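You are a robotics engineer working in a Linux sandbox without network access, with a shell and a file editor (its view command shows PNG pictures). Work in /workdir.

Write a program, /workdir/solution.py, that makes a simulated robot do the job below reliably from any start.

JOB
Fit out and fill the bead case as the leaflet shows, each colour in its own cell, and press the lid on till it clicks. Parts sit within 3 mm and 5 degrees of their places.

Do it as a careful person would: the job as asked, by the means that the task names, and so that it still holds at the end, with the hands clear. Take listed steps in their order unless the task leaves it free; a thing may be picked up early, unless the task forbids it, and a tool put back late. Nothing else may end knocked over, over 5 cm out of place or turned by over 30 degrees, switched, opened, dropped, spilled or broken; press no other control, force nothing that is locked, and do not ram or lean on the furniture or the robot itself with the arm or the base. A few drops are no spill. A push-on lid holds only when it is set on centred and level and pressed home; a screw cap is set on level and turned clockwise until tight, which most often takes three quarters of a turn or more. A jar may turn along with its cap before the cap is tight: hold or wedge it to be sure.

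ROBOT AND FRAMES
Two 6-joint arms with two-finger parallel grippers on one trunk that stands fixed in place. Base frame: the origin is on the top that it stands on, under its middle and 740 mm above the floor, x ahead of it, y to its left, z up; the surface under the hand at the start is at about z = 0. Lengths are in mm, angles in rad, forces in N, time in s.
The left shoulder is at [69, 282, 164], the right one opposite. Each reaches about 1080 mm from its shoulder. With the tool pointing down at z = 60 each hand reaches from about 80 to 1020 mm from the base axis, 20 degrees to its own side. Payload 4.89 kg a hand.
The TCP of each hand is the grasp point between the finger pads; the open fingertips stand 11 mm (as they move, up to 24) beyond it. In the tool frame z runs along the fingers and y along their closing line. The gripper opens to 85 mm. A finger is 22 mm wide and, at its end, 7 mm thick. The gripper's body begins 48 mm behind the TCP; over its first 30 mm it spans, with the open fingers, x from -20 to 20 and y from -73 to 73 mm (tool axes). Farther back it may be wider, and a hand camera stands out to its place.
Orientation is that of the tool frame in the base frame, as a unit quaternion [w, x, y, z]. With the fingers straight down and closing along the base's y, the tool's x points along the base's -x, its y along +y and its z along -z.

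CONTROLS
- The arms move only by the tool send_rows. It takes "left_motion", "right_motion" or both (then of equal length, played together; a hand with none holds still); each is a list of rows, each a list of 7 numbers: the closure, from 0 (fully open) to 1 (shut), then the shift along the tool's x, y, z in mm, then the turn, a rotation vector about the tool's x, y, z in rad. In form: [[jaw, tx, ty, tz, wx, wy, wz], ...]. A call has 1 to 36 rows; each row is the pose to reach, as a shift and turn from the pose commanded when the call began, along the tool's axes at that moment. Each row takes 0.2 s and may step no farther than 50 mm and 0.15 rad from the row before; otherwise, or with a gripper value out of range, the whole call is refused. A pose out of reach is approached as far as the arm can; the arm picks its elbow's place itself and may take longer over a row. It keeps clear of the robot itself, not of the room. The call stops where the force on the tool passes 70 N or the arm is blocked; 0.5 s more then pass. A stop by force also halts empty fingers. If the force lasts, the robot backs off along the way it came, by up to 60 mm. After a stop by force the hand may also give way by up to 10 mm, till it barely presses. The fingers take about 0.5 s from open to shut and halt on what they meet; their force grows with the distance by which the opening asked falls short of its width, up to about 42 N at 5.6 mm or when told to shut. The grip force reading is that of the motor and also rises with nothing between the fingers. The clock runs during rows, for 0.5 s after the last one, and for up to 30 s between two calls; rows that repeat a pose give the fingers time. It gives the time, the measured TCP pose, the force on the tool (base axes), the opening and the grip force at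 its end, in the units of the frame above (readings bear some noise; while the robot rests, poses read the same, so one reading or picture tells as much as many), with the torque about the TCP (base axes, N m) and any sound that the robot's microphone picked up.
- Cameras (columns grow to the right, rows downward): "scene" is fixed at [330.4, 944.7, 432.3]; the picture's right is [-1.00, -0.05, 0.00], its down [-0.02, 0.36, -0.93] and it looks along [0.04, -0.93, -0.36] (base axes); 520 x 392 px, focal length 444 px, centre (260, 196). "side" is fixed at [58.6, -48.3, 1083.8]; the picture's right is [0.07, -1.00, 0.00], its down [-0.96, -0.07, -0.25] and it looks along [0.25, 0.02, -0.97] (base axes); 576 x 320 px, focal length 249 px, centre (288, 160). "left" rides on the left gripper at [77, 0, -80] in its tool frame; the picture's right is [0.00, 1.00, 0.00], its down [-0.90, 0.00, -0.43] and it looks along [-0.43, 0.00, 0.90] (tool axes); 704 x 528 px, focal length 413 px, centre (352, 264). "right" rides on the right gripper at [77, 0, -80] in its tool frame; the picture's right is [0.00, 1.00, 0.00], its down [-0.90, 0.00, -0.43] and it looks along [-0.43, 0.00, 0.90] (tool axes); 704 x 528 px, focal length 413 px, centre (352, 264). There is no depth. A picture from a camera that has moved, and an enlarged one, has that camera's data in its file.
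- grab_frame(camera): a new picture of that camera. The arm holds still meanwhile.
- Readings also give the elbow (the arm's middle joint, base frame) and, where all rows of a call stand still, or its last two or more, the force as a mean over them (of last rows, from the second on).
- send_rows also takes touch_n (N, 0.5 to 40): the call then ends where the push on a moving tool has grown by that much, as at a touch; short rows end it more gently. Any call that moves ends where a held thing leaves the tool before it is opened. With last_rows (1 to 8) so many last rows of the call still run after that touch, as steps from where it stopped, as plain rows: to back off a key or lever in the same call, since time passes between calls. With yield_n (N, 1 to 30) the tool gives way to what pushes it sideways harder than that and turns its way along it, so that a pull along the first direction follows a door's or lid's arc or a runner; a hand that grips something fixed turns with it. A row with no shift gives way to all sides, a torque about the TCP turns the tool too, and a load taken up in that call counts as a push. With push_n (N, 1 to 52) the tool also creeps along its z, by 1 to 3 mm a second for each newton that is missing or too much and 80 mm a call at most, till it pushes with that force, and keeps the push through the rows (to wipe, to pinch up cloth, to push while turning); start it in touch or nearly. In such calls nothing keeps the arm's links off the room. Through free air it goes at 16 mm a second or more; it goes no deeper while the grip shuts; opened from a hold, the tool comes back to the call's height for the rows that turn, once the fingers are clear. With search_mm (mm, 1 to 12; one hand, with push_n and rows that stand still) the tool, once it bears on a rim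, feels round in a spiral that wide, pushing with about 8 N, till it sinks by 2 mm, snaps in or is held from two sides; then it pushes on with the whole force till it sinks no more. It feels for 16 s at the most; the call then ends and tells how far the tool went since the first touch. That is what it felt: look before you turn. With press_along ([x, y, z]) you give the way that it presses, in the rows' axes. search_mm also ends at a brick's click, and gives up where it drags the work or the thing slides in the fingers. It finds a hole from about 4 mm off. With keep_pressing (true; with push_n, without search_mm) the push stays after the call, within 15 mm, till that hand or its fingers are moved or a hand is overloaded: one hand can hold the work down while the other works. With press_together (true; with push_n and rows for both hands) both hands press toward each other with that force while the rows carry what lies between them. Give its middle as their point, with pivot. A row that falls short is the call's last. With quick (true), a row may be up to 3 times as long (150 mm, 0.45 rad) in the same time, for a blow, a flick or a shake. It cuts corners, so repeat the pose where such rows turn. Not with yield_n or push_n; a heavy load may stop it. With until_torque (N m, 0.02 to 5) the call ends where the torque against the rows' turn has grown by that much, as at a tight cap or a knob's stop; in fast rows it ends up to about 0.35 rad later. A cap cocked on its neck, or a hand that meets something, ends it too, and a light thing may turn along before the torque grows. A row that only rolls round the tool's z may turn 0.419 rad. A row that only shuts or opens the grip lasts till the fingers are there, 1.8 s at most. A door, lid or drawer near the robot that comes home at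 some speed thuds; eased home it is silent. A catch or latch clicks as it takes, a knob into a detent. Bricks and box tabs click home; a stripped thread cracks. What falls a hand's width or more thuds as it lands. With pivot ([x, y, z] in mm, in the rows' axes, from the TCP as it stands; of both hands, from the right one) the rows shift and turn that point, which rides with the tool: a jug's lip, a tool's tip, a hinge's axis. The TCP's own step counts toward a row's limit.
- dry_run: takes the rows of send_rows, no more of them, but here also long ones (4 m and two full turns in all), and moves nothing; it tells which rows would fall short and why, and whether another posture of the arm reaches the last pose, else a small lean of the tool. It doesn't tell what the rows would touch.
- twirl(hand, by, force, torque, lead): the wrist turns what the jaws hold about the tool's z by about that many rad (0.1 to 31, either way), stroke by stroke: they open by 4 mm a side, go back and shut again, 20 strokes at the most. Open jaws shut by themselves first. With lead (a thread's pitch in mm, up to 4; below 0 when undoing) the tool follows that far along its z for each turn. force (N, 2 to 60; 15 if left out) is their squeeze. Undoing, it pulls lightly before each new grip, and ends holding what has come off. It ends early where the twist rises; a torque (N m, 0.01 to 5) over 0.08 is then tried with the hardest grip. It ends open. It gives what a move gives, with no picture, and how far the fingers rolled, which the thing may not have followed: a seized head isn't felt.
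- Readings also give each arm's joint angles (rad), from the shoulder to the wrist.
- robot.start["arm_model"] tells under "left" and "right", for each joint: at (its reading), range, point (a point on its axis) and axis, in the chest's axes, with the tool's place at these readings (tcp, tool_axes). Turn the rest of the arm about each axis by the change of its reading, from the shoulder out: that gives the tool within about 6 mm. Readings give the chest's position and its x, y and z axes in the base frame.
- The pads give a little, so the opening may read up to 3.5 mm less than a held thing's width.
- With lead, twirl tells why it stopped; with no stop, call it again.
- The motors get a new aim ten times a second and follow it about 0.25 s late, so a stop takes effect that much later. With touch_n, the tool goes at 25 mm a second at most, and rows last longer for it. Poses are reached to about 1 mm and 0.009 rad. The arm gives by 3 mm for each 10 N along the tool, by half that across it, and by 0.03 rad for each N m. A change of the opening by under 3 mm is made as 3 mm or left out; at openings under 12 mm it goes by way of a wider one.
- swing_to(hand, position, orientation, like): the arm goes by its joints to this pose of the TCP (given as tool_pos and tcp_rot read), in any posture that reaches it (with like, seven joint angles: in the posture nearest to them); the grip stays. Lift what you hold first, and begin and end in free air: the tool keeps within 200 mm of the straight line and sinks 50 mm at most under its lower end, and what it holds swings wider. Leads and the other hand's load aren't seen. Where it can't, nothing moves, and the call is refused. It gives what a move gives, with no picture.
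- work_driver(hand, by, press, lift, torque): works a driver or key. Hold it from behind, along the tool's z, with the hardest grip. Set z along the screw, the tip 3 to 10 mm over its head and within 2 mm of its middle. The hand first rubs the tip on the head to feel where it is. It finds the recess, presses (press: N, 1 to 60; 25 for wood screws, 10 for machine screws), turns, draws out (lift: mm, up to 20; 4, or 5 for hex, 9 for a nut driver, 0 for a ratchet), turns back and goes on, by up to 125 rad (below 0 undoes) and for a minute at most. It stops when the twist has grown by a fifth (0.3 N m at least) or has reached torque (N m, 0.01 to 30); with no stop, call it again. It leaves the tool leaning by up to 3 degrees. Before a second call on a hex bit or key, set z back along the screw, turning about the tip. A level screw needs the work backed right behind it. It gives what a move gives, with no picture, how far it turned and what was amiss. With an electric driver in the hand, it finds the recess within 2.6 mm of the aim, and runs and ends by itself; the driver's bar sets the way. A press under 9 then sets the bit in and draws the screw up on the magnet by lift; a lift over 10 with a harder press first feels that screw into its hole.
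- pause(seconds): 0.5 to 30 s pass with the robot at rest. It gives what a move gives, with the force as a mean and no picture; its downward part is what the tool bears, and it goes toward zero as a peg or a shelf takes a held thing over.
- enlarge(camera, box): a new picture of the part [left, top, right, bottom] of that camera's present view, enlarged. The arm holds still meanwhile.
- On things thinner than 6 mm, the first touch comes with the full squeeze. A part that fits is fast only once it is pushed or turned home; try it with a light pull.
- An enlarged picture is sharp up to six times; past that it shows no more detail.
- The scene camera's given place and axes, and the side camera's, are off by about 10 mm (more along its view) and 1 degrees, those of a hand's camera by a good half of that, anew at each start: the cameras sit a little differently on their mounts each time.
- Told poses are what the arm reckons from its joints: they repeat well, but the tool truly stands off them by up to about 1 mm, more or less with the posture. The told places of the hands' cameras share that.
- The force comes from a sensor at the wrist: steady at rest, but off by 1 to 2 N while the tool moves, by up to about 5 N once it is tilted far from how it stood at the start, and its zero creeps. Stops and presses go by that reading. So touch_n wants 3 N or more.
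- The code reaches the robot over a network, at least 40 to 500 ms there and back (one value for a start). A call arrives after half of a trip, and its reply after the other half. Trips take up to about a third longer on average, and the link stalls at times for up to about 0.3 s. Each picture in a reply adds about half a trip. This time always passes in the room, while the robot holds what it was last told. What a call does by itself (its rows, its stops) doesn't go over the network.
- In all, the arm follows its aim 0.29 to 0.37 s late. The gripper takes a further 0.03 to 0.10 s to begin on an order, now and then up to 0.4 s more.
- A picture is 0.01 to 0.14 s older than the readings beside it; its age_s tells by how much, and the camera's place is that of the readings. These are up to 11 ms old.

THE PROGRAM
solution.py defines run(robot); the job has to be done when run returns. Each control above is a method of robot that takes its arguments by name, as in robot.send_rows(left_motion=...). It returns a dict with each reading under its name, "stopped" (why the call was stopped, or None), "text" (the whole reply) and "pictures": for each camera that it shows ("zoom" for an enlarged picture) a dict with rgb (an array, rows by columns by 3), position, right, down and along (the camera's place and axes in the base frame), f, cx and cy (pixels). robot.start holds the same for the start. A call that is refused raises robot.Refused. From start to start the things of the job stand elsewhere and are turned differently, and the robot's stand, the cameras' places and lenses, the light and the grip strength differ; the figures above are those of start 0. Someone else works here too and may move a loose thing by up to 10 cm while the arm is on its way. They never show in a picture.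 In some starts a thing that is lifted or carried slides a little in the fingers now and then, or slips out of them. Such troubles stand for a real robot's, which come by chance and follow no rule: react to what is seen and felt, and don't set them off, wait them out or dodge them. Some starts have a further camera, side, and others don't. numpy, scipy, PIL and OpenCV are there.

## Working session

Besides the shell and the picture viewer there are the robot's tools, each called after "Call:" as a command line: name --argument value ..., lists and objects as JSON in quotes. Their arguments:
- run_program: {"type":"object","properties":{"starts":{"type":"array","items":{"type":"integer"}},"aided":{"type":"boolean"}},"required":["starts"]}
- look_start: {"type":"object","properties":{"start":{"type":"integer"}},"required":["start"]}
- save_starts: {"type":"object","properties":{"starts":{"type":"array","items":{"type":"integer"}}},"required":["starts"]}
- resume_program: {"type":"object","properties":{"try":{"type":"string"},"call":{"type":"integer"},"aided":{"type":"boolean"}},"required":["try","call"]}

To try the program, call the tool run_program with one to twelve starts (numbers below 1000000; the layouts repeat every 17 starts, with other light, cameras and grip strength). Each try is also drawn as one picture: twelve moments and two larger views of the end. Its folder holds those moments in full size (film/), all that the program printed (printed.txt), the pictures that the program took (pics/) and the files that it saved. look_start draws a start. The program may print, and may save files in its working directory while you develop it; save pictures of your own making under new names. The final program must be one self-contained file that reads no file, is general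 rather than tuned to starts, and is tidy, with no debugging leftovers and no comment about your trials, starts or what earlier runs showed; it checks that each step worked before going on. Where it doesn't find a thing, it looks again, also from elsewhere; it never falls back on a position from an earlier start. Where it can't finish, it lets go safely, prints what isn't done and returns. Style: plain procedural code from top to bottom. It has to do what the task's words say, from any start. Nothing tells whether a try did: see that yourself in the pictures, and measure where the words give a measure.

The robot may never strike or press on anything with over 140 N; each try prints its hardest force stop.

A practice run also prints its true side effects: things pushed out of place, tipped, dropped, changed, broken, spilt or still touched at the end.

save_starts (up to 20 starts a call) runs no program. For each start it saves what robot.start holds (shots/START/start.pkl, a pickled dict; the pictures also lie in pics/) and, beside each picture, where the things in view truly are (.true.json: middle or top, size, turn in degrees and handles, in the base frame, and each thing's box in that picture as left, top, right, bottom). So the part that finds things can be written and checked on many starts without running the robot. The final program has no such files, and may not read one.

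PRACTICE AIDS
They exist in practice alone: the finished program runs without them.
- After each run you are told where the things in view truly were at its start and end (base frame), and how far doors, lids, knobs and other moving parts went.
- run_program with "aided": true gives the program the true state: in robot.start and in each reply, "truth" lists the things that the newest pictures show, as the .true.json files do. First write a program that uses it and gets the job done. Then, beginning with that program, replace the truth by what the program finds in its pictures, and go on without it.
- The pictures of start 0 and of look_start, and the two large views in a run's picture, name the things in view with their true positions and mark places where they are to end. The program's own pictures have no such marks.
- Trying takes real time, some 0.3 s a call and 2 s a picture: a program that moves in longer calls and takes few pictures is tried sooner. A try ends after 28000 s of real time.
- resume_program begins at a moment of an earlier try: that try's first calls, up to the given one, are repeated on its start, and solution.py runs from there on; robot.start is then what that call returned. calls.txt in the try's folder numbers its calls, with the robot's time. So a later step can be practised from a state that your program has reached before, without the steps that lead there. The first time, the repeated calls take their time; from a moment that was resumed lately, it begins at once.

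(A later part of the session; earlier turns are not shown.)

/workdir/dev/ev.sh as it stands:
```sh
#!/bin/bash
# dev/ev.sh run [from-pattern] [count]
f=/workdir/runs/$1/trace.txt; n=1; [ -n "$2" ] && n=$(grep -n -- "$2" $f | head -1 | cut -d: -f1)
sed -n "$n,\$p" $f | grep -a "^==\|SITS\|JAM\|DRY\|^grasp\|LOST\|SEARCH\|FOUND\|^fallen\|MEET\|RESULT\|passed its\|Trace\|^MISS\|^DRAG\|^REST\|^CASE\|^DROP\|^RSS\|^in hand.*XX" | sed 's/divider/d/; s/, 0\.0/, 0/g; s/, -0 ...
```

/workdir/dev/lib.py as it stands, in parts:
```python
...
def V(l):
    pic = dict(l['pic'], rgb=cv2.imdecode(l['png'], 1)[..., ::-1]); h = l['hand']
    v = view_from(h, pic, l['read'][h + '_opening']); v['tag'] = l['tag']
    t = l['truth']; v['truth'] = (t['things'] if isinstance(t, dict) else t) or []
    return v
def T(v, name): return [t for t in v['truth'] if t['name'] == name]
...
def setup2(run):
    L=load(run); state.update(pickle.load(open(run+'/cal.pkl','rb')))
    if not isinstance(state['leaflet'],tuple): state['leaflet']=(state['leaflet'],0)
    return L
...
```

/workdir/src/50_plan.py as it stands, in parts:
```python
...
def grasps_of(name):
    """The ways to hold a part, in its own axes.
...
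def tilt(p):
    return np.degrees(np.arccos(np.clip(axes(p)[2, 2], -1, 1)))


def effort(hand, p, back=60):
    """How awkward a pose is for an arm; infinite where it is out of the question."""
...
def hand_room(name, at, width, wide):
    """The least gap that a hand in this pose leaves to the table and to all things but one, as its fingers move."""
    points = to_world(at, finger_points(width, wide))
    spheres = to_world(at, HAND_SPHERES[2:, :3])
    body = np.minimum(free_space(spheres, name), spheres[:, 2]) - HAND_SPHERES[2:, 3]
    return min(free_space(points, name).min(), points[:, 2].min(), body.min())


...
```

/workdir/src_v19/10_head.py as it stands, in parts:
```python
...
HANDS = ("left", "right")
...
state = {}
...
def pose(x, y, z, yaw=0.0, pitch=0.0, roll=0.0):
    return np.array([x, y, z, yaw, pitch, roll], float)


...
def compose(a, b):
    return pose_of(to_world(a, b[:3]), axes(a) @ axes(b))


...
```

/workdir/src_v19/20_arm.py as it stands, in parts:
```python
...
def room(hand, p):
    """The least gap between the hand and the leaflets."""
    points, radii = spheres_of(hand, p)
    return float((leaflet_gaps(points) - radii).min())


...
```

Call:
run_program --starts '[19,27,28,29,30,31,32]' --aided true

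```text
start 19: the program ran to its end; ended at 886 s after 595 calls; force stops 0; side effects: none; picture: runs/021_start19/film.png
truly, at the start (base frame, mm): bead case middle [302.0, 44.0, 26.0], turned -86.0 degrees; long divider middle [405.0, 282.0, 19.0], turned -93.0 degrees; long divider middle [372.0, 284.0, 19.0], turned -93.0 degrees; short divider middle [273.0, 288.0, 19.0], turned -93.0 degrees; short divider middle [306.0, 287.0, 19.0], turned -93.0 degrees; short divider middle [339.0, 285.0, 19.0], turned -93.0 degrees; bead pot middle [66.0, -209.0, 21.0], turned 81.0 degrees; bead pot middle [418.0, -19.0, 21.0], turned 86.0 degrees; bead pot middle [150.0, 315.0, 21.0], turned -163.0 degrees; bead pot middle [82.0, -270.0, 21.0], turned -3.0 degrees; bead pot middle [182.0, 102.0, 21.0], turned 113.0 degrees; bead pot middle [52.0, 164.0, 21.0], turned 68.0 degrees; bead pot middle [100.0, -36.0, 21.0], turned 113.0 degrees; bead pot middle [118.0, 100.0, 21.0], turned 153.0 degrees; clip box middle [174.0, 195.0, 20.0], turned -176.0 degrees; case lid middle [337.0, -186.0, 19.0], turned -98.0 degrees
truly, at the end (base frame, mm): bead case middle [363.0, 70.0, 26.0], turned -84.0 degrees; long divider middle [420.0, 119.0, 50.0], turned 89.0 degrees; long divider middle [330.0, 67.0, 19.0], turned -84.0 degrees; short divider middle [268.0, 288.0, 19.0], turned -92.0 degrees; short divider middle [302.0, 287.0, 19.0], turned -92.0 degrees; short divider middle [335.0, 285.0, 19.0], turned -92.0 degrees; bead pot middle [66.0, -209.0, 21.0], turned 81.0 degrees; bead pot middle [460.0, -8.0, 21.0], turned 76.0 degrees; bead pot middle [150.0, 315.0, 21.0], turned -163.0 degrees; bead pot middle [82.0, -270.0, 21.0], turned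 -3.0 degrees; bead pot middle [182.0, 102.0, 21.0], turned 113.0 degrees; bead pot middle [52.0, 164.0, 21.0], turned 68.0 degrees; bead pot middle [100.0, -36.0, 21.0], turned 113.0 degrees; bead pot middle [118.0, 100.0, 21.0], turned 153.0 degrees; clip box middle [174.0, 195.0, 20.0], turned -176.0 degrees; case lid middle [337.0, -186.0, 19.0], turned -98.0 degrees
FAILED long divider 1; Not in place: long divider 1, short divider 1, short divider 2, short divider 3, red pot, orange pot, yellow pot, green pot, teal pot, blue pot, purple pot, pink pot, clip box, lid

start 27: the program ran to its end; ended at 1496 s after 944 calls; force stops 1, the hardest at 70 N; side effects: none; picture: runs/021_start27/film.png
truly, at the start (base frame, mm): bead case middle [330.0, 27.0, 26.0], turned -178.0 degrees; long divider middle [479.0, 225.0, 19.0], turned -90.0 degrees; long divider middle [446.0, 225.0, 19.0], turned -90.0 degrees; short divider middle [347.0, 225.0, 19.0], turned -90.0 degrees; short divider middle [380.0, 225.0, 19.0], turned -90.0 degrees; short divider middle [413.0, 225.0, 19.0], turned -90.0 degrees; bead pot middle [341.0, -219.0, 21.0], turned -173.0 degrees; bead pot middle [344.0, -124.0, 21.0], turned -49.0 degrees; bead pot middle [171.0, 107.0, 21.0], turned -7.0 degrees; bead pot middle [279.0, -120.0, 21.0], turned -175.0 degrees; bead pot middle [284.0, 330.0, 21.0], turned -108.0 degrees; bead pot middle [214.0, -161.0, 21.0], turned 179.0 degrees; bead pot middle [412.0, 136.0, 21.0], turned 92.0 degrees; bead pot middle [172.0, 228.0, 21.0], turned 140.0 degrees; clip box middle [104.0, -101.0, 20.0], turned 100.0 degrees; case lid middle [487.0, -291.0, 19.0], turned 67.0 degrees
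truly, at the end (base frame, mm): bead case middle [330.0, 26.0, 26.0], turned -178.0 degrees; long divider middle [331.0, 9.0, 19.0], turned -179.0 degrees; long divider middle [282.0, 167.0, 2.0], turned -26.0 degrees; short divider middle [349.0, 225.0, 19.0], turned -90.0 degrees; short divider middle [380.0, 225.0, 19.0], turned -90.0 degrees; short divider middle [413.0, 225.0, 19.0], turned -90.0 degrees; bead pot middle [341.0, -219.0, 21.0], turned -173.0 degrees; bead pot middle [344.0, -124.0, 21.0], turned -49.0 degrees; bead pot middle [171.0, 107.0, 21.0], turned -7.0 degrees; bead pot middle [279.0, -120.0, 21.0], turned -175.0 degrees; bead pot middle [284.0, 330.0, 21.0], turned -108.0 degrees; bead pot middle [214.0, -161.0, 21.0], turned 179.0 degrees; bead pot middle [412.0, 137.0, 21.0], turned 92.0 degrees; bead pot middle [172.0, 228.0, 21.0], turned 140.0 degrees; clip box middle [104.0, -101.0, 20.0], turned 100.0 degrees; case lid middle [487.0, -291.0, 19.0], turned 67.0 degrees
FAILED long divider 2; Not in place: long divider 2, short divider 1, short divider 2, short divider 3, red pot, orange pot, yellow pot, green pot, teal pot, blue pot, purple pot, pink pot, clip box, lid

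start 28: the program ran to its end; ended at 551 s after 355 calls; force stops 0; side effects: none; picture: runs/021_start28/film.png
truly, at the start (base frame, mm): bead case middle [313.0, -1.0, 26.0], turned -86.0 degrees; long divider middle [456.0, 204.0, 19.0], turned -87.0 degrees; long divider middle [423.0, 202.0, 19.0], turned -87.0 degrees; short divider middle [324.0, 198.0, 19.0], turned -87.0 degrees; short divider middle [357.0, 200.0, 19.0], turned -87.0 degrees; short divider middle [390.0, 201.0, 19.0], turned -87.0 degrees; bead pot middle [182.0, 40.0, 21.0], turned 126.0 degrees; bead pot middle [448.0, -68.0, 21.0], turned 40.0 degrees; bead pot middle [173.0, 150.0, 21.0], turned 114.0 degrees; bead pot middle [232.0, -301.0, 21.0], turned 77.0 degrees; bead pot middle [136.0, -32.0, 21.0], turned -117.0 degrees; bead pot middle [404.0, -178.0, 21.0], turned -100.0 degrees; bead pot middle [470.0, 368.0, 21.0], turned -145.0 degrees; bead pot middle [299.0, 306.0, 21.0], turned -161.0 degrees; clip box middle [152.0, -158.0, 20.0], turned 162.0 degrees; case lid middle [468.0, -361.0, 19.0], turned 172.0 degrees
truly, at the end (base frame, mm): bead case middle [311.0, -1.0, 26.0], turned -86.0 degrees; long divider middle [407.0, 153.0, 13.0], turned -86.0 degrees; long divider middle [278.0, -4.0, 19.0], turned 94.0 degrees; short divider middle [323.0, 197.0, 19.0], turned -87.0 degrees; short divider middle [355.0, 199.0, 19.0], turned -87.0 degrees; short divider middle [387.0, 201.0, 19.0], turned -87.0 degrees; bead pot middle [182.0, 40.0, 21.0], turned 126.0 degrees; bead pot middle [448.0, -68.0, 21.0], turned 40.0 degrees; bead pot middle [173.0, 150.0, 21.0], turned 114.0 degrees; bead pot middle [232.0, -301.0, 21.0], turned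 77.0 degrees; bead pot middle [136.0, -32.0, 21.0], turned -117.0 degrees; bead pot middle [404.0, -178.0, 21.0], turned -100.0 degrees; bead pot middle [470.0, 368.0, 21.0], turned -145.0 degrees; bead pot middle [299.0, 306.0, 21.0], turned -161.0 degrees; clip box middle [152.0, -158.0, 20.0], turned 162.0 degrees; case lid middle [468.0, -361.0, 19.0], turned 172.0 degrees
FAILED long divider 1; Not in place: long divider 1, short divider 1, short divider 2, short divider 3, red pot, orange pot, yellow pot, green pot, teal pot, blue pot, purple pot, pink pot, clip box, lid

start 29: the program ran to its end; ended at 3139 s after 1964 calls; force stops 0; side effects: none; picture: runs/021_start29/film.png
truly, at the start (base frame, mm): bead case middle [332.0, 0.0, 26.0], turned -90.0 degrees; long divider middle [440.0, 230.0, 19.0], turned -112.0 degrees; long divider middle [409.0, 242.0, 19.0], turned -112.0 degrees; short divider middle [317.0, 279.0, 19.0], turned -112.0 degrees; short divider middle [348.0, 266.0, 19.0], turned -112.0 degrees; short divider middle [379.0, 254.0, 19.0], turned -112.0 degrees; bead pot middle [315.0, -222.0, 21.0], turned 11.0 degrees; bead pot middle [235.0, -140.0, 21.0], turned 131.0 degrees; bead pot middle [118.0, 203.0, 21.0], turned 93.0 degrees; bead pot middle [121.0, -262.0, 21.0], turned 121.0 degrees; bead pot middle [227.0, 258.0, 21.0], turned -75.0 degrees; bead pot middle [129.0, -199.0, 21.0], turned 86.0 degrees; bead pot middle [477.0, -73.0, 21.0], turned -93.0 degrees; bead pot middle [305.0, 140.0, 21.0], turned 36.0 degrees; clip box middle [158.0, -19.0, 20.0], turned 90.0 degrees; case lid middle [439.0, -216.0, 19.0], turned -91.0 degrees
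truly, at the end (base frame, mm): bead case middle [428.0, -52.0, 26.0], turned -92.0 degrees; long divider middle [445.0, -53.0, 19.0], turned 88.0 degrees; long divider middle [394.0, -52.0, 19.0], turned 88.0 degrees; short divider middle [443.0, -8.0, 19.0], turned -2.0 degrees; short divider middle [442.0, -53.0, 19.0], turned -2.0 degrees; short divider middle [440.0, -98.0, 19.0], turned -2.0 degrees; bead pot middle [312.0, -228.0, 21.0], turned 10.0 degrees; bead pot middle [235.0, -140.0, 21.0], turned 131.0 degrees; bead pot middle [469.0, -76.0, 25.0], turned 32.0 degrees; bead pot middle [224.0, 257.0, 21.0], turned -74.0 degrees; bead pot middle [129.0, -199.0, 21.0], turned 86.0 degrees; bead pot middle [419.0, -74.0, 25.0], turned 9.0 degrees; bead pot middle [305.0, 140.0, 21.0], turned 36.0 degrees; clip box middle [374.0, -50.0, 24.0], turned 88.0 degrees; case lid middle [428.0, -52.0, 63.0], turned -92.0 degrees; medium peg bar middle [393.0, 510.0, 13.0], turned -88.0 degrees
FAILED green pot; Not in place: red pot, orange pot, green pot, teal pot, blue pot, pink pot

start 30: the program ran to its end; ended at 1313 s after 899 calls; force stops 0; side effects: none; picture: runs/021_start30/film.png
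truly, at the start (base frame, mm): bead case middle [362.0, -39.0, 26.0], turned -92.0 degrees; long divider middle [481.0, 238.0, 19.0], turned -91.0 degrees; long divider middle [448.0, 238.0, 19.0], turned -91.0 degrees; short divider middle [349.0, 239.0, 19.0], turned -91.0 degrees; short divider middle [382.0, 239.0, 19.0], turned -91.0 degrees; short divider middle [415.0, 239.0, 19.0], turned -91.0 degrees; bead pot middle [226.0, -79.0, 21.0], turned 43.0 degrees; bead pot middle [402.0, -181.0, 21.0], turned -59.0 degrees; bead pot middle [352.0, 107.0, 21.0], turned 49.0 degrees; bead pot middle [192.0, -247.0, 21.0], turned -8.0 degrees; bead pot middle [194.0, 254.0, 21.0], turned 115.0 degrees; bead pot middle [75.0, -113.0, 21.0], turned 43.0 degrees; bead pot middle [272.0, -232.0, 21.0], turned 134.0 degrees; bead pot middle [229.0, 314.0, 21.0], turned -7.0 degrees; clip box middle [180.0, 79.0, 20.0], turned 94.0 degrees; case lid middle [433.0, -333.0, 19.0], turned -89.0 degrees
truly, at the end (base frame, mm): bead case middle [362.0, -40.0, 26.0], turned -91.0 degrees; long divider middle [379.0, -40.0, 19.0], turned -91.0 degrees; long divider middle [328.0, -39.0, 19.0], turned -91.0 degrees; short divider middle [374.0, -85.0, 19.0], turned -1.0 degrees; short divider middle [376.0, -40.0, 19.0], turned -2.0 degrees; short divider middle [377.0, 5.0, 19.0], turned -1.0 degrees; bead pot middle [226.0, -79.0, 21.0], turned 43.0 degrees; bead pot middle [406.0, -18.0, 25.0], turned -13.0 degrees; bead pot middle [352.0, 107.0, 21.0], turned 49.0 degrees; bead pot middle [192.0, -247.0, 21.0], turned -8.0 degrees; bead pot middle [356.0, 29.0, 25.0], turned 53.0 degrees; bead pot middle [75.0, -113.0, 21.0], turned 43.0 degrees; bead pot middle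 [354.0, -61.0, 25.0], turned -169.0 degrees; bead pot middle [229.0, 314.0, 21.0], turned -7.0 degrees; clip box middle [308.0, -39.0, 24.0], turned 89.0 degrees; case lid middle [362.0, -40.0, 63.0], turned -91.0 degrees
Not in place: red pot, yellow pot, green pot, blue pot, pink pot

start 31: the program ran to its end; ended at 2129 s after 1452 calls; force stops 0; side effects: none; picture: runs/021_start31/film.png
truly, at the start (base frame, mm): bead case middle [293.0, 22.0, 26.0], turned -94.0 degrees; long divider middle [459.0, 221.0, 19.0], turned -86.0 degrees; long divider middle [426.0, 218.0, 19.0], turned -86.0 degrees; short divider middle [328.0, 211.0, 19.0], turned -86.0 degrees; short divider middle [361.0, 213.0, 19.0], turned -86.0 degrees; short divider middle [393.0, 216.0, 19.0], turned -86.0 degrees; bead pot middle [130.0, -291.0, 21.0], turned 168.0 degrees; bead pot middle [421.0, 6.0, 21.0], turned -13.0 degrees; bead pot middle [555.0, 320.0, 21.0], turned -14.0 degrees; bead pot middle [234.0, -227.0, 21.0], turned 7.0 degrees; bead pot middle [334.0, 324.0, 21.0], turned -128.0 degrees; bead pot middle [38.0, -131.0, 21.0], turned -56.0 degrees; bead pot middle [99.0, 126.0, 21.0], turned 73.0 degrees; bead pot middle [485.0, -24.0, 21.0], turned -52.0 degrees; clip box middle [125.0, -13.0, 20.0], turned 80.0 degrees; case lid middle [407.0, -330.0, 19.0], turned -114.0 degrees
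truly, at the end (base frame, mm): bead case middle [294.0, 23.0, 26.0], turned -94.0 degrees; long divider middle [311.0, 21.0, 19.0], turned -94.0 degrees; long divider middle [260.0, 24.0, 19.0], turned -94.0 degrees; short divider middle [304.0, -23.0, 19.0], turned -4.0 degrees; short divider middle [308.0, 22.0, 19.0], turned -4.0 degrees; short divider middle [311.0, 66.0, 19.0], turned -4.0 degrees; bead pot middle [130.0, -291.0, 21.0], turned 168.0 degrees; bead pot middle [421.0, 6.0, 21.0], turned -13.0 degrees; bead pot middle [555.0, 320.0, 21.0], turned -14.0 degrees; bead pot middle [234.0, -227.0, 21.0], turned 7.0 degrees; bead pot middle [334.0, 324.0, 21.0], turned -128.0 degrees; bead pot middle [-30.0, -182.0, 21.0], turned -55.0 degrees; bead pot middle [284.0, 0.0, 25.0], turned 7.0 degrees; bead pot middle [503.0, -26.0, 17.0], turned -88.0 degrees; clip box middle [239.0, 26.0, 24.0], turned 86.0 degrees; case lid middle [294.0, 22.0, 63.0], turned -94.0 degrees
FAILED blue pot; FAILED pink pot; Not in place: red pot, orange pot, yellow pot, green pot, teal pot, blue pot, pink pot

start 32: the program ran to its end; ended at 427 s after 274 calls; force stops 0; side effects: none; picture: runs/021_start32/film.png
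truly, at the start (base frame, mm): bead case middle [337.0, -12.0, 26.0], turned -91.0 degrees; long divider middle [442.0, 212.0, 19.0], turned -80.0 degrees; long divider middle [409.0, 207.0, 19.0], turned -80.0 degrees; short divider middle [312.0, 189.0, 19.0], turned -80.0 degrees; short divider middle [344.0, 195.0, 19.0], turned -80.0 degrees; short divider middle [377.0, 201.0, 19.0], turned -80.0 degrees; bead pot middle [459.0, -102.0, 21.0], turned 94.0 degrees; bead pot middle [463.0, -24.0, 21.0], turned -44.0 degrees; bead pot middle [471.0, 46.0, 21.0], turned -78.0 degrees; bead pot middle [160.0, -261.0, 21.0], turned -87.0 degrees; bead pot middle [232.0, 277.0, 21.0], turned 64.0 degrees; bead pot middle [220.0, -77.0, 21.0], turned 105.0 degrees; bead pot middle [496.0, 284.0, 21.0], turned -13.0 degrees; bead pot middle [325.0, 348.0, 21.0], turned -125.0 degrees; clip box middle [192.0, 63.0, 20.0], turned -79.0 degrees; case lid middle [350.0, -291.0, 19.0], turned -103.0 degrees
truly, at the end (base frame, mm): bead case middle [337.0, -12.0, 26.0], turned -91.0 degrees; long divider middle [471.0, 213.0, 2.0], turned -80.0 degrees; long divider middle [303.0, -11.0, 19.0], turned 89.0 degrees; short divider middle [313.0, 190.0, 19.0], turned -80.0 degrees; short divider middle [344.0, 195.0, 19.0], turned -80.0 degrees; short divider middle [379.0, 201.0, 19.0], turned -80.0 degrees; bead pot middle [459.0, -102.0, 21.0], turned 94.0 degrees; bead pot middle [463.0, -24.0, 21.0], turned -44.0 degrees; bead pot middle [471.0, 46.0, 21.0], turned -78.0 degrees; bead pot middle [160.0, -261.0, 21.0], turned -87.0 degrees; bead pot middle [232.0, 277.0, 21.0], turned 64.0 degrees; bead pot middle [220.0, -77.0, 21.0], turned 105.0 degrees; bead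 pot middle [496.0, 284.0, 21.0], turned -13.0 degrees; bead pot middle [325.0, 348.0, 21.0], turned -125.0 degrees; clip box middle [192.0, 63.0, 20.0], turned -79.0 degrees; case lid middle [350.0, -291.0, 19.0], turned -103.0 degrees
FAILED long divider 1; Not in place: long divider 1, short divider 1, short divider 2, short divider 3, red pot, orange pot, yellow pot, green pot, teal pot, blue pot, purple pot, pink pot, clip box, lid
```

```bash
cd /workdir; for s in 19 28 32; do echo "--- $s"; W=125 dev/ev.sh 021_start$s "" 300 | grep -v "^fallen\|^DRY\|^SEARCH\|^LOST\|^RSS\|RESULT" | cut -c1-125 | head -22; done
```

```text
--- 19
== long d 1
grasp long d 1 left put in 24 [404.4, 291.1, 42.8, -92.4, 0, 0]
DROP [349.7, 157.0, 127.3, -88.4, 0, 0]
FOUND long d 1 [375.2, 188.1, 22.6, 91.2, -5.1, -0.4] | true [-0.1, -0.8, 0.4] yaw -0.2 tilt 5
grasp long d 1 left put in 24 [375.3, 177.0, 45.6, 91.2, -5.1, -0.4]
JAM long d 1 False
JAM long d 1 False
JAM long d 1 False
JAM long d 1 False
JAM long d 1 False
JAM long d 1 False
REST long d 1 [420.0, 120.0, 15.0, -90.0, 0, 0] [420.0, 129.0, 38.8, -90.0, 0, 0]
CASE [302.2, 46.5, 26.0, -85.7, 0, 0] [362.5, 72.0, 26.0, -83.8, 0, 0]
== long d 2
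grasp long d 2 left put in 24 [370.9, 294.3, 42.8, -92.3, 0, 0]
DROP [349.5, 209.8, 126.5, -88.6, 0, 0]
FOUND long d 2 [361.0, 255.3, 27.0, 89.3, 0, 0] | true [-0.3, -1.0, 0] yaw -0.3 tilt 0
grasp long d 2 left put in 24 [361.1, 264.3, 50.8, -90.7, 0, 0]
SITS long d 2 [-0.6, 0.7, -0.7, 0, -0.1, 0] 0.88 | true [-0.5, 0.5, 0] yaw 0.0 tilt 0
== long d 1
FOUND long d 1 [484.4, -97.9, 25.9, 90.9, 0.8, 25.2] | true [167.2, 151.9, -6.9] yaw 5.1 tilt 0
DRAG long d 1 right [484.4, -97.9, 50.7, 0.9, 0, 0] [449.0, -133.3, 50.7, 0.9, 0, 0]
--- 28
== long d 1
grasp long d 1 left put in 24 [453.7, 212.4, 42.8, -87.5, 0, 0]
DROP [390.7, 121.3, 126.8, -86.8, 0, 0]
FOUND long d 1 [406.6, 153.6, 13.5, -87.6, 7.9, 88.4] | true [-0.3, 1.5, 0.5] yaw -0.4 tilt 90
== long d 2
grasp long d 2 left put in 24 [424.1, 160.8, 42.8, 93.0, 0, 0]
DROP [424.0, 162.5, 124.8, 92.9, 0, 0]
FOUND long d 2 [421.0, 201.5, 19.0, 93.0, 0, 0] | true [0.4, -1.0, 0] yaw -0.0 tilt 0
grasp long d 2 left put in 24 [423.1, 161.6, 42.8, 93.0, 0, 0]
SITS long d 2 [0.0, 0.2, -1.1, 0, 0, 0] 0.87 | true [1.3, 0.5, 0] yaw 0.0 tilt 0
== long d 1
FOUND long d 1 [405.4, 153.5, 13.6, 94.0, -7.8, -89.3] | true [-0.6, -1.6, -0.6] yaw 0.0 tilt 90
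grasp long d 1 left hand over 36 [411.2, 73.4, 25.4, -86.0, 7.8, -0.7]
FOUND long d 1 [405.3, 153.3, 13.5, 94.0, -7.8, -90.8] | true [-0.4, -1.7, -0.5] yaw 0.0 tilt 90
grasp long d 1 right hand over 36 [410.5, 73.1, 25.3, 94.0, -7.8, -0.8]
FOUND long d 1 [405.5, 153.3, 13.4, 94.0, -7.8, -89.4] | true [-0.4, -1.5, -0.4] yaw 0.0 tilt 90
== long d 1
FOUND long d 1 [405.4, 153.5, 13.3, 94.0, -7.7, -89.0] | true [-0.6, -1.5, -0.3] yaw -0.0 tilt 90
--- 32
== long d 1
grasp long d 1 left put in 24 [440.7, 221.3, 42.8, -79.8, 0, 0]
DROP [430.2, 196.6, 125.3, -81.3, 0, 0]
FOUND long d 1 [471.8, 214.2, 1.5, 99.9, 0, 90.0] | true [-1.1, 1.0, 0.5] yaw 0.1 tilt 90
== long d 2
grasp long d 2 left put in 24 [409.4, 215.6, 42.8, -79.9, 0, 0]
DROP [330.8, 67.8, 127.8, -88.1, 0, 0]
FOUND long d 2 [352.0, 121.7, 46.8, 81.5, 11.3, -87.3] | true [-0.8, 0.8, 0.2] yaw -0.5 tilt 87
grasp long d 2 left hand over 44 [341.9, 49.3, 79.1, -98.5, -11.3, -2.7]
MEET [250.0, 150.0, 92.0, 155.0, 0, -45.0] [325.9, 128.1, 104.2, -25.0, 0, -45.0] [234.7, 138.5, 108.9, -25.0, 0, 45.0]
SITS long d 2 [-1.0, 0.2, -1.0, 0.1, 0.1, 0] 0.9 | true [-0.4, -0.4, 0] yaw 0.0 tilt 0
== long d 1
FOUND long d 1 [471.9, 214.1, 1.5, 99.9, 0, 90.0] | true [-0.9, 1.1, 0.5] yaw 0.1 tilt 90
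== long d 1
FOUND long d 1 [471.9, 214.2, 1.5, 99.9, 0, 90.0] | true [-1.0, 1.1, 0.5] yaw 0.1 tilt 90
```

```bash
cd /workdir; echo "--- 19"; grep -a "^in hand\|^case\|^lowered\|^part long" runs/021_start19/trace.txt | head -16 | cut -c1-130; echo "--- 28"; sed -n '/hand over 36/,/SEARCH/p' runs/021_start28/trace.txt | head -14| cut -c1-190; echo "--- 27"; W=125 dev/ev.sh 021_start27 "== long divider 2" 60 | grep -v "^fallen\|^DRY\|^SEARCH\|^LOST\|^RSS\|RESULT" | head -30
```

```text
--- 19
part long divider 1 [1.3, -0.1, 0.0] -0.02 0.99 | true [-1.4, -0.9, 0.0] yaw -0.6 tilt 0
part long divider 1 [0.5, -0.2, 0.0] -0.04 0.99 | true [-1.6, -0.7, 0.0] yaw -0.5 tilt 0
case [0.3, 0.1, 0.0, 0.0, 0.0, 0.0] 0.83
part long divider 2 [0.5, 0.9, 0.0] 0.11 0.65 | true [-0.3, -1.7, 0.0] yaw 0.3 tilt 0
case [0.1, -0.1, 0.0, 0.0, 0.0, 0.0] 0.64
part long divider 2 [0.9, -0.2, 0.0] -0.05 0.67 | true [-1.2, -1.5, 0.0] yaw 0.3 tilt 0
part long divider 1 [1.1, -0.1, -0.1] -0.04 0.93 | true [-1.2, -0.7, 0.4] yaw -0.1 tilt 5
part long divider 1 [0.0, 0.0, -0.0] 0.02 0.93 | true [-1.1, -0.7, 0.4] yaw -0.2 tilt 5
in hand [-0.1, -0.8, -0.7] [0.2, -0.0, 0.0] 0.96 | true [-1.7, -0.3, 0.0] yaw 0.1 tilt 0
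case [-0.5, 0.1, 0.0, -0.0, 0.0, 0.0] 0.78
lowered 24.36
in hand [0.3, -0.8, 7.3] [-0.0, 5.4, 0.0] 0.75 | true [-2.3, -0.6, -0.7] yaw -0.1 tilt 15
case [0.0, 1.0, 0.0, 0.0, 0.0, 0.0] 0.86
lowered 24.46
in hand [-0.4, -1.2, 3.9] [-0.4, 3.5, 0.0] 0.6 | true [-2.4, -0.6, -0.4] yaw -0.2 tilt 16
case [-0.1, 0.0, 0.0, -0.0, 0.0, 0.0] 0.85
--- 28
grasp long divider 1 left hand over 36 [411.2, 73.4, 25.4, -86.0, 7.8, -0.7]
    356.5 l [412.8, 63.3, 99.7, -86.0, 7.8, -0.7] err [-0.6, -0.1, -0.4] F [-1.2, -0.5, 0.4] op 36.4 0.2
    357.6 l [412.8, 63.3, 99.7, -86.0, 7.8, -0.7] err [0.8, 0.4, 0.3] F [-0.3, 0.0, 0.2] op 36.4 0.0
    358.7 l [412.8, 63.3, 99.7, -86.0, 7.8, -0.7] err [-0.7, -0.3, -0.8] F [-0.5, 0.3, 0.3] op 36.4 0.1
  pic 55 close_on>take>take left
part long divider 1 [0.3, 0.0, -0.2] 0.02 0.88 | true [-0.9, -1.4, -0.6] yaw -0.0 tilt 90
    360.3 l [412.0, 70.0, 53.1, -86.0, 7.8, -0.7] err [-0.4, 0.5, -0.5] F [-0.4, -0.4, 0.1] op 36.4 0.0
    361.4 l [412.0, 70.0, 53.1, -86.0, 7.8, -0.7] err [0.4, -0.5, 0.7] F [0.0, -0.4, 0.4] op 36.4 0.0
    362.5 l [412.0, 70.0, 53.1, -86.0, 7.8, -0.7] err [-0.8, -0.2, -0.2] F [0.4, -0.4, 0.7] op 36.4 0.1
  pic 56 close_on>take>take left
part long divider 1 [0.4, 0.1, -0.0] 0.1 0.81 | true [-1.3, -1.4, -0.6] yaw -0.1 tilt 90
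    363.9 l [412.0, 70.9, 49.2, -85.9, 7.8, -0.7] err [-0.4, -0.1, -0.6] F [-0.3, -0.8, 0.0] op 36.4 0.0
    365.1 l [412.0, 70.9, 49.2, -85.9, 7.8, -0.7] err [-0.4, -0.1, -0.6] F [-0.5, -1.0, 0.2] op 36.4 0.0
    367.0 l [411.4, 74.7, 21.4, -85.9, 7.8, -0.7] err [0.5, -1.5, 15.5] F [0.2, -0.2, 1.7] op 36.4 0.1 stopped in row 7 (left hand): the force on the tool changed by as much as was asked; th
--- 27
== long d 2
grasp long d 2 left put in 24 [445.7, 231.6, 42.8, -90.0, 0, 0]
DROP [367.0, 138.8, 127.0, -40.7, 0, 0]
FOUND long d 2 [318.6, 156.9, 1.5, 147.9, 0, -90.0] | true [0.3, -1.1, 0.5] yaw 0.1 tilt 90
DRAG long d 2 left [318.6, 156.9, 26.3, 57.9, 0, 0] [292.6, 171.9, 26.3, 57.9, 0, 0]
FOUND long d 2 [299.4, 169.1, 1.5, 148.0, 0, -90.0] | true [0.0, -1.1, 0.5] yaw 0.0 tilt 90
grasp long d 2 left hand over 44 [265.5, 190.3, 24.0, -32.0, 0, 0]
    465.8 l [266.0, 190.3, 24.2, -32.0, 0, 0] err [0.9, -0.1, 2.8] F [0.7, -0.3, 0.3] op 0.0 20.4 stops so far: 1, the hardes
FOUND long d 2 [293.9, 160.6, 2.7, 153.1, 0, -83.5] | true [-0.8, -0.9, -0.7] yaw -0.1 tilt 90
== long d 2
FOUND long d 2 [293.9, 160.7, 2.8, -26.9, 0, 83.0] | true [0.8, 0.8, -0.8] yaw -0.1 tilt 90
DRAG long d 2 left [293.9, 160.7, 27.6, -26.9, 0, 0] [285.3, 165.7, 27.6, -26.9, 0, 0]
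FOUND long d 2 [288.2, 164.3, 2.7, 153.1, 0, -82.7] | true [-0.4, -1.0, -0.7] yaw -0.1 tilt 90
DRAG long d 2 left [288.2, 164.3, 27.5, -26.9, 0, 0] [279.5, 169.3, 27.5, -26.9, 0, 0]
FOUND long d 2 [283.6, 167.1, 2.9, 153.2, 0, -83.0] | true [0.1, -1.0, -0.9] yaw -0.2 tilt 90
DRAG long d 2 left [283.6, 167.1, 27.7, -26.8, 0, 0] [276.5, 174.2, 27.7, -26.8, 0, 0]
FOUND long d 2 [279.6, 170.8, 3.3, 153.2, 0, -82.7] | true [0.2, -1.2, -1.3] yaw -0.2 tilt 90
DRAG long d 2 left [279.6, 170.8, 28.1, -26.8, 0, 0] [288.3, 165.8, 28.1, -26.8, 0, 0]
FOUND long d 2 [283.2, 169.0, 2.8, -26.8, 0.1, 83.0] | true [0.2, 1.2, -0.8] yaw -0.2 tilt 90
DRAG long d 2 left [283.2, 169.0, 27.6, -26.8, 0, 0] [274.6, 164.0, 27.6, -26.8, 0, 0]
FOUND long d 2 [277.8, 165.3, 2.6, 153.5, -0.1, -83.0] | true [0.1, -0.7, -0.6] yaw -0.5 tilt 90
DRAG long d 2 left [277.8, 165.3, 27.4, -26.5, 0, 0] [287.8, 165.3, 27.4, -26.5, 0, 0]
FOUND long d 2 [282.2, 165.0, 2.5, 153.4, 0, -83.1] | true [-0.2, -1.3, -0.5] yaw -0.4 tilt 90
DRAG long d 2 left [282.2, 165.0, 27.3, -26.6, 0, 0] [277.2, 173.6, 27.3, -26.6, 0, 0]
FOUND long d 2 [279.4, 170.4, 3.0, 153.5, -0.1, -82.9] | true [-0.3, -0.8, -1.0] yaw -0.5 tilt 90
DRAG long d 2 left [279.4, 170.4, 27.8, -26.5, 0, 0] [288.1, 165.4, 27.8, -26.5, 0, 0]
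```

```bash
cd /workdir; grep -a -B6 -A2 "stops so far: 1" runs/021_start27/trace.txt | head -12 | cut -c1-420; echo; for f in runs/018_start3 runs/020_start21 runs/021_start32; do grep -a -A22 "hand over" $f/trace.txt | grep -a -A3 "force on the tool changed" | head -4 | cut -c1-135; done; cat > tmp/u19.py <<'EOF'
exec(open('/workdir/dev/lib.py').read())
L=setup2('runs/021_start19')
for i,l in enumerate(L):
    if l['tag'].startswith('line_up') and i<40:
        v=V(l); t=T(v,'bead case'); print(i,t and t[0]['centre'],t and t[0]['yaw'],L[i+1]['things']['case'],[(x['centre'],x['yaw'],x['tilt']) for x in T(v,'long divider') if x['centre'][2]>40])
L=setup2('runs/021_start32'); state['things']=dict(L[-1]['things']); name='long divider 1'; p=state['things'][name]=pose(471.9,214.2,1.5,99.9,0,90); print(state['leaflet'],state['things']['rack'])
for g in grasps_of(name):
    at=compose(p,g['pose'])
    if tilt(at)<57 and g['wide']==36 and at[2]>23: print(at,[round(effort(h,at),1) for h in HANDS],round(room('left',at),1),round(hand_room(name,at,30,36),1))
EOF
python tmp/u19.py
```

```text
    459.0 l [265.9, 190.0, 52.0, -32.0, 0.0, -0.0] err [0.1, 0.1, -0.1] F [0.5, -0.1, 0.2] op 44.3 0.2
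  pic 66 close_on>take>take left
part long divider 2 [0.1, -0.0, -0.2] 0.02 0.93 | true [0.4, -0.9, 0.5] yaw 0.0 tilt 90
    460.4 l [266.0, 190.3, 48.0, -32.0, 0.0, -0.0] err [0.0, -0.3, -0.1] F [0.5, -0.6, 1.0] op 44.3 0.0
    463.4 l [266.0, 190.3, 20.0, -32.0, 0.0, -0.0] err [0.4, -0.6, 2.0] F [0.2, -0.3, 1.2] op 44.3 0.0 stopped in row 10 (left hand): the force on the tool changed by as much as was asked; the commanded pose now lies on the row's line, as far along as the tool got
    464.3 l [266.0, 190.3, 24.2, -32.0, 0.0, -0.0] err [0.4, -0.5, -0.3] F [0.3, -0.2, 0.5] op 44.3 0.0
    465.8 l [266.0, 190.3, 24.2, -32.0, 0.0, -0.0] err [0.9, -0.1, 2.8] F [0.7, -0.3, 0.3] op 0.0 20.4 stops so far: 1, the hardest at 70 N stopped in row 3 (left hand): the force on the tool passed its limit at 70 N (the readings are from after the stop); the commanded pose is now the measured one
    467.5 l [266.9, 190.2, 27.0, -32.2, -0.0, -0.5] err [0.0, -0.1, 0.2] F [0.8, -0.4, 0.5] op 44.1 0.0 stops so far: 1, the hardest at 70 N
    469.1 l [267.0, 190.4, 90.0, -32.2, -0.0, -0.5] err [-0.4, -0.2, 0.3] F [0.6, -0.5, 0.2] op 44.1 0.0 stops so far: 1, the hardest at 70 N
SEARCH long divider 2 [299.9, 169.1, 1.5, 148.0, -0.0, -90.0]
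    473.2 l [331.7, 220.0, 211.5, -122.0, -15.0, 0.0] err [0.3, -0.2, -0.1] F [1.0, -0.6, 0.0] op 84.8 0.1 stops so far: 1, the hardest at 70 N
  pic 67 look_at>search>take>take left

    637.5 l [321.2, 184.6, 24.9, 34.5, -8.4, 6.2] err [0.3, -0.1, 1.1] F [0.2, -0.3, 1.2] op 43.6 0.0 stopped in row 10 (left hand): th
    638.6 l [321.1, 184.0, 28.2, 34.5, -8.4, 6.2] err [-0.4, -0.6, -0.3] F [-0.1, 0.1, 0.2] op 43.6 0.0
    640.4 l [321.1, 184.0, 28.2, 34.5, -8.4, 6.2] err [-0.4, -0.5, -0.3] F [0.3, -0.8, 0.6] op 30.0 32.0
    641.7 l [321.1, 184.0, 40.2, 34.5, -8.4, 6.2] err [0.5, -0.1, -0.1] F [-0.2, -0.9, -0.2] op 30.0 31.4
    701.6 l [394.9, 275.1, 38.0, 60.9, -10.0, 7.1] err [-0.3, -0.2, 0.8] F [0.7, 0.0, 1.5] op 44.1 0.0 stopped in row 10 (left hand): t
    702.8 l [395.0, 274.4, 41.0, 60.9, -10.0, 7.1] err [-0.3, -0.4, -0.2] F [0.1, 0.5, 0.6] op 44.1 0.2
    704.6 l [395.0, 274.4, 41.0, 60.9, -10.0, 7.1] err [-0.3, -0.4, -0.2] F [0.1, 0.3, 1.0] op 30.0 42.5
    705.9 l [395.0, 274.4, 53.0, 60.9, -10.0, 7.1] err [-0.5, -0.3, -0.4] F [-0.3, -0.3, 0.3] op 30.0 42.7
34 [302.0, 44.0, 26.0] -86.0 [301.85  45.5   26.   -85.9   -0.     0.  ] [([316.0, 69.0, 80.0], 94.0, 0)]
35 [302.0, 45.0, 26.0] -86.0 [301.85  46.48  26.   -85.9   -0.     0.  ] [([316.0, 69.0, 79.0], 94.0, 15)]
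36 [302.0, 45.0, 26.0] -86.0 [301.78  46.49  26.   -85.91  -0.     0.  ] [([316.0, 68.0, 79.0], 94.0, 16)]
37 [302.0, 45.0, 26.0] -86.0 [302.35  46.21  26.   -85.74  -0.     0.  ] [([316.0, 72.0, 79.0], 94.0, 16)]
38 [302.0, 45.0, 26.0] -86.0 [302.27  46.53  26.   -85.7   -0.     0.  ] [([318.0, 70.0, 79.0], 94.0, 16)]
39 [302.0, 45.0, 26.0] -86.0 [302.23  46.46  26.   -85.71  -0.     0.  ] [([315.0, 70.0, 79.0], 95.0, 16)]
(509, 30) [380.16 202.24   6.   100.02  -0.     0.  ]
[485.31 137.36  24.01  99.9   -0.     0.  ] [inf, inf] -18.3 -7.2
[485.31 137.36  24.01 -80.1   -0.     0.  ] [inf, inf] -18.3 -7.2
[482.22 155.09  24.01  99.9   -0.     0.  ] [inf, inf] -15.8 -4.7
[482.22 155.09  24.01 -80.1   -0.     0.  ] [inf, inf] -15.8 -4.7
[478.78 174.8   24.01  99.9   -0.     0.  ] [inf, inf] -13.1 -5.3
[478.78 174.8   24.01 -80.1   -0.     0.  ] [inf, inf] -13.1 -5.3
[465.02 253.6   24.01  99.9   -0.     0.  ] [inf, inf] -2.1 -5.3
[465.02 253.6   24.01 -80.1   -0.     0.  ] [inf, inf] -2.1 -5.3
[461.58 273.31  24.01  99.9   -0.     0.  ] [np.float64(20.2), np.float64(33.6)] 11.8 -11.4
[461.58 273.31  24.01 -80.1   -0.     0.  ] [np.float64(16.1), np.float64(35.5)] 11.8 -11.4
[458.49 291.04  24.01  99.9   -0.     0.  ] [np.float64(10.8), np.float64(25.2)] 25.3 -9.6
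[458.49 291.04  24.01 -80.1   -0.     0.  ] [np.float64(6.6), np.float64(27.0)] 25.3 -9.6
```

```bash
cd /workdir; grep -a -B1 -m1 "^lowered" runs/021_start19/trace.txt | cut -c1-140;  echo "--- 29"; W=118 dev/ev.sh 021_start29 "" 300 | grep -v "^fallen\|^DRY\|^SEARCH\|^LOST\|^RSS\|RESULT\|^FOUND\|^SITS" | head -36; echo "--- 31"; W=118 dev/ev.sh 021_start31 "== blue" 300 | grep -v "^fallen\|^DRY\|^SEARCH\|^LOST\|^RSS\|RESULT" | head -24
```

```text
    221.1 l [318.9, 55.7, 40.3, -86.1, 0.0, -0.0] err [0.4, -0.1, 26.9] F [0.0, -0.4, 1.2] op 2.9 39.7 stopped in row 11 (left hand): the fo
lowered 24.36
--- 29
== long d 1
grasp long d 1 left put in 24 [441.3, 236.8, 42.8, -111.7, 0, 0]
DROP [407.0, 158.8, 126.3, -103.4, 0, 0]
DRAG long d 1 left [453.7, 194.8, 26.3, -24.6, 0, 0] [473.0, 189.6, 26.3, -24.6, 0, 0]
grasp long d 1 left hand over 44 [443.8, 156.5, 24.0, -114.6, 0, 0]
grasp long d 1 left hand over 44 [430.5, 151.6, 24.0, 55.2, 0, 0]
MEET [400.0, 150.0, 92.0, -25.0, 0, 45.0] [370.5, 181.3, 107.9, -25.0, 0, -45.0] [401.0, 130.9, 108.9, 155.0, 0, -45.0
grasp long d 1 left hand over 44 [416.2, 153.6, 24.0, 32.8, 0, 0]
MEET [400.0, 150.0, 92.0, -25.0, 0, 45.0] [370.5, 181.3, 107.9, -25.0, 0, -45.0] [401.0, 130.9, 108.9, 155.0, 0, -45.0
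== long d 2
grasp long d 2 left put in 24 [411.0, 251.0, 42.8, -111.3, 0, 0]
DROP [335.3, 102.8, 127.5, -97.2, 0, 0]
DRAG long d 2 left [364.8, 154.4, 61.5, -24.7, 0, 0] [471.1, 182.9, 61.5, -24.7, 0, 0]
grasp long d 2 left hand over 36 [349.2, 124.0, 63.2, -114.8, -14.2, 6.8]
MEET [200.0, 100.0, 92.0, 155.0, 0, -45.0] [241.4, 94.2, 104.2, -25.0, 0, -45.0] [184.7, 88.5, 108.9, -25.0, 0, 45.0]
MEET [250.0, 150.0, 92.0, 155.0, 0, -45.0] [291.4, 144.2, 104.2, -25.0, 0, -45.0] [234.7, 138.5, 108.9, -25.0, 0, 45.0
MEET [400.0, 150.0, 92.0, 205.0, 0, -45.0] [431.1, 178.0, 104.2, 25.0, 0, -45.0] [399.0, 130.9, 108.9, 25.0, 0, 45.0]
MEET [400.0, 150.0, 92.0, 180.0, 0, -45.0] [440.0, 162.2, 104.2, 0, 0, -45.0] [391.0, 133.1, 108.9, 0, 0, 45.0]
MEET [400.0, 150.0, 92.0, 155.0, 0, -45.0] [441.4, 144.2, 104.2, -25.0, 0, -45.0] [384.7, 138.5, 108.9, -25.0, 0, 45.0
MEET [350.0, 150.0, 92.0, 155.0, 0, -45.0] [391.4, 144.2, 104.2, -25.0, 0, -45.0] [334.7, 138.5, 108.9, -25.0, 0, 45.0
REST long d 2 [400.0, 140.0, 6.5, -30.0, 0, -90.0] [365.4, 160.0, 23.8, 150.0, 0, 0]
CASE [332.6, -0.1, 26.0, -90.2, 0, 0] [376.7, -67.1, 26.0, -87.3, 0, 0]
grasp long d 2 left hand over 44 [367.2, 159.0, 29.7, -29.4, 4.7, 1.7]
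MEET [400.0, 100.0, 92.0, 25.0, 0, 45.0] [431.1, 128.0, 104.2, -155.0, 0, 45.0] [399.0, 80.9, 108.9, 25.0, 0, 45.0]
== short d 1
grasp short d 1 left put in 24 [264.8, 285.6, 42.6, -131.4, 0, -10.3]
DROP [265.1, 285.9, 124.5, -131.5, 0, -10.3]
grasp short d 1 left put in 24 [291.2, 325.6, 42.5, -131.0, -15.0, 0]
CASE [375.4, -66.4, 26.0, -87.5, 0, 0] [390.1, -114.0, 26.0, -88.3, 0, 0]
JAM short d 1 False
JAM short d 1 False
JAM short d 1 False
JAM short d 1 False
JAM short d 1 False
JAM short d 1 False
JAM short d 1 False
--- 31
== blue pot
grasp blue pot right put in 52 [37.3, -130.7, 56.7, 29.8, 0, 0]
DROP [61.9, -114.8, 143.1, 35.4, 0, 0]
== purple pot
grasp purple pot left put in 52 [98.5, 125.9, 56.7, -32.1, 0, 0]
DROP [98.4, 125.9, 118.2, -32.1, 0, 0]
FOUND purple pot [100.5, 128.3, 21.0, 0, 0, 0] | true [0.5, -0.3, 0] yaw 69.0 tilt 0
grasp purple pot left put in 52 [100.5, 128.3, 56.7, -30.0, 0, 0]
SITS purple pot [0.2, 0, 0.7, 0, 0, 0] 0.98 | true [0.1, 0.6, 0] yaw -80.0 tilt 0
== pink pot
grasp pink pot right put in 52 [483.7, -23.6, 56.7, 30.1, 0, 0]
DROP [432.7, -33.9, 143.7, 43.9, 0, 0]
== blue pot
== pink pot
== blue pot
== pink pot
== clip box
grasp clip box right put in 42 [123.9, -13.4, 53.8, 80.0, 0, 0]
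DROP [181.3, -2.9, 141.8, 82.8, 0, 0]
FOUND clip box [125.3, -12.7, 20.0, 80.8, 0, 0] | true [-0.2, -0.7, 0] yaw 0.2 tilt 0
grasp clip box right put in 42 [125.3, -12.7, 53.8, 80.8, 0, 0]
SITS clip box [0.2, -0.4, 0, 0, 0, 0] 0.81 | true [0.8, 0, 0] yaw 0.0 tilt 0
== lid
grasp lid right put in 40 [405.9, -329.2, 46.0, 65.6, 0, 0]
```

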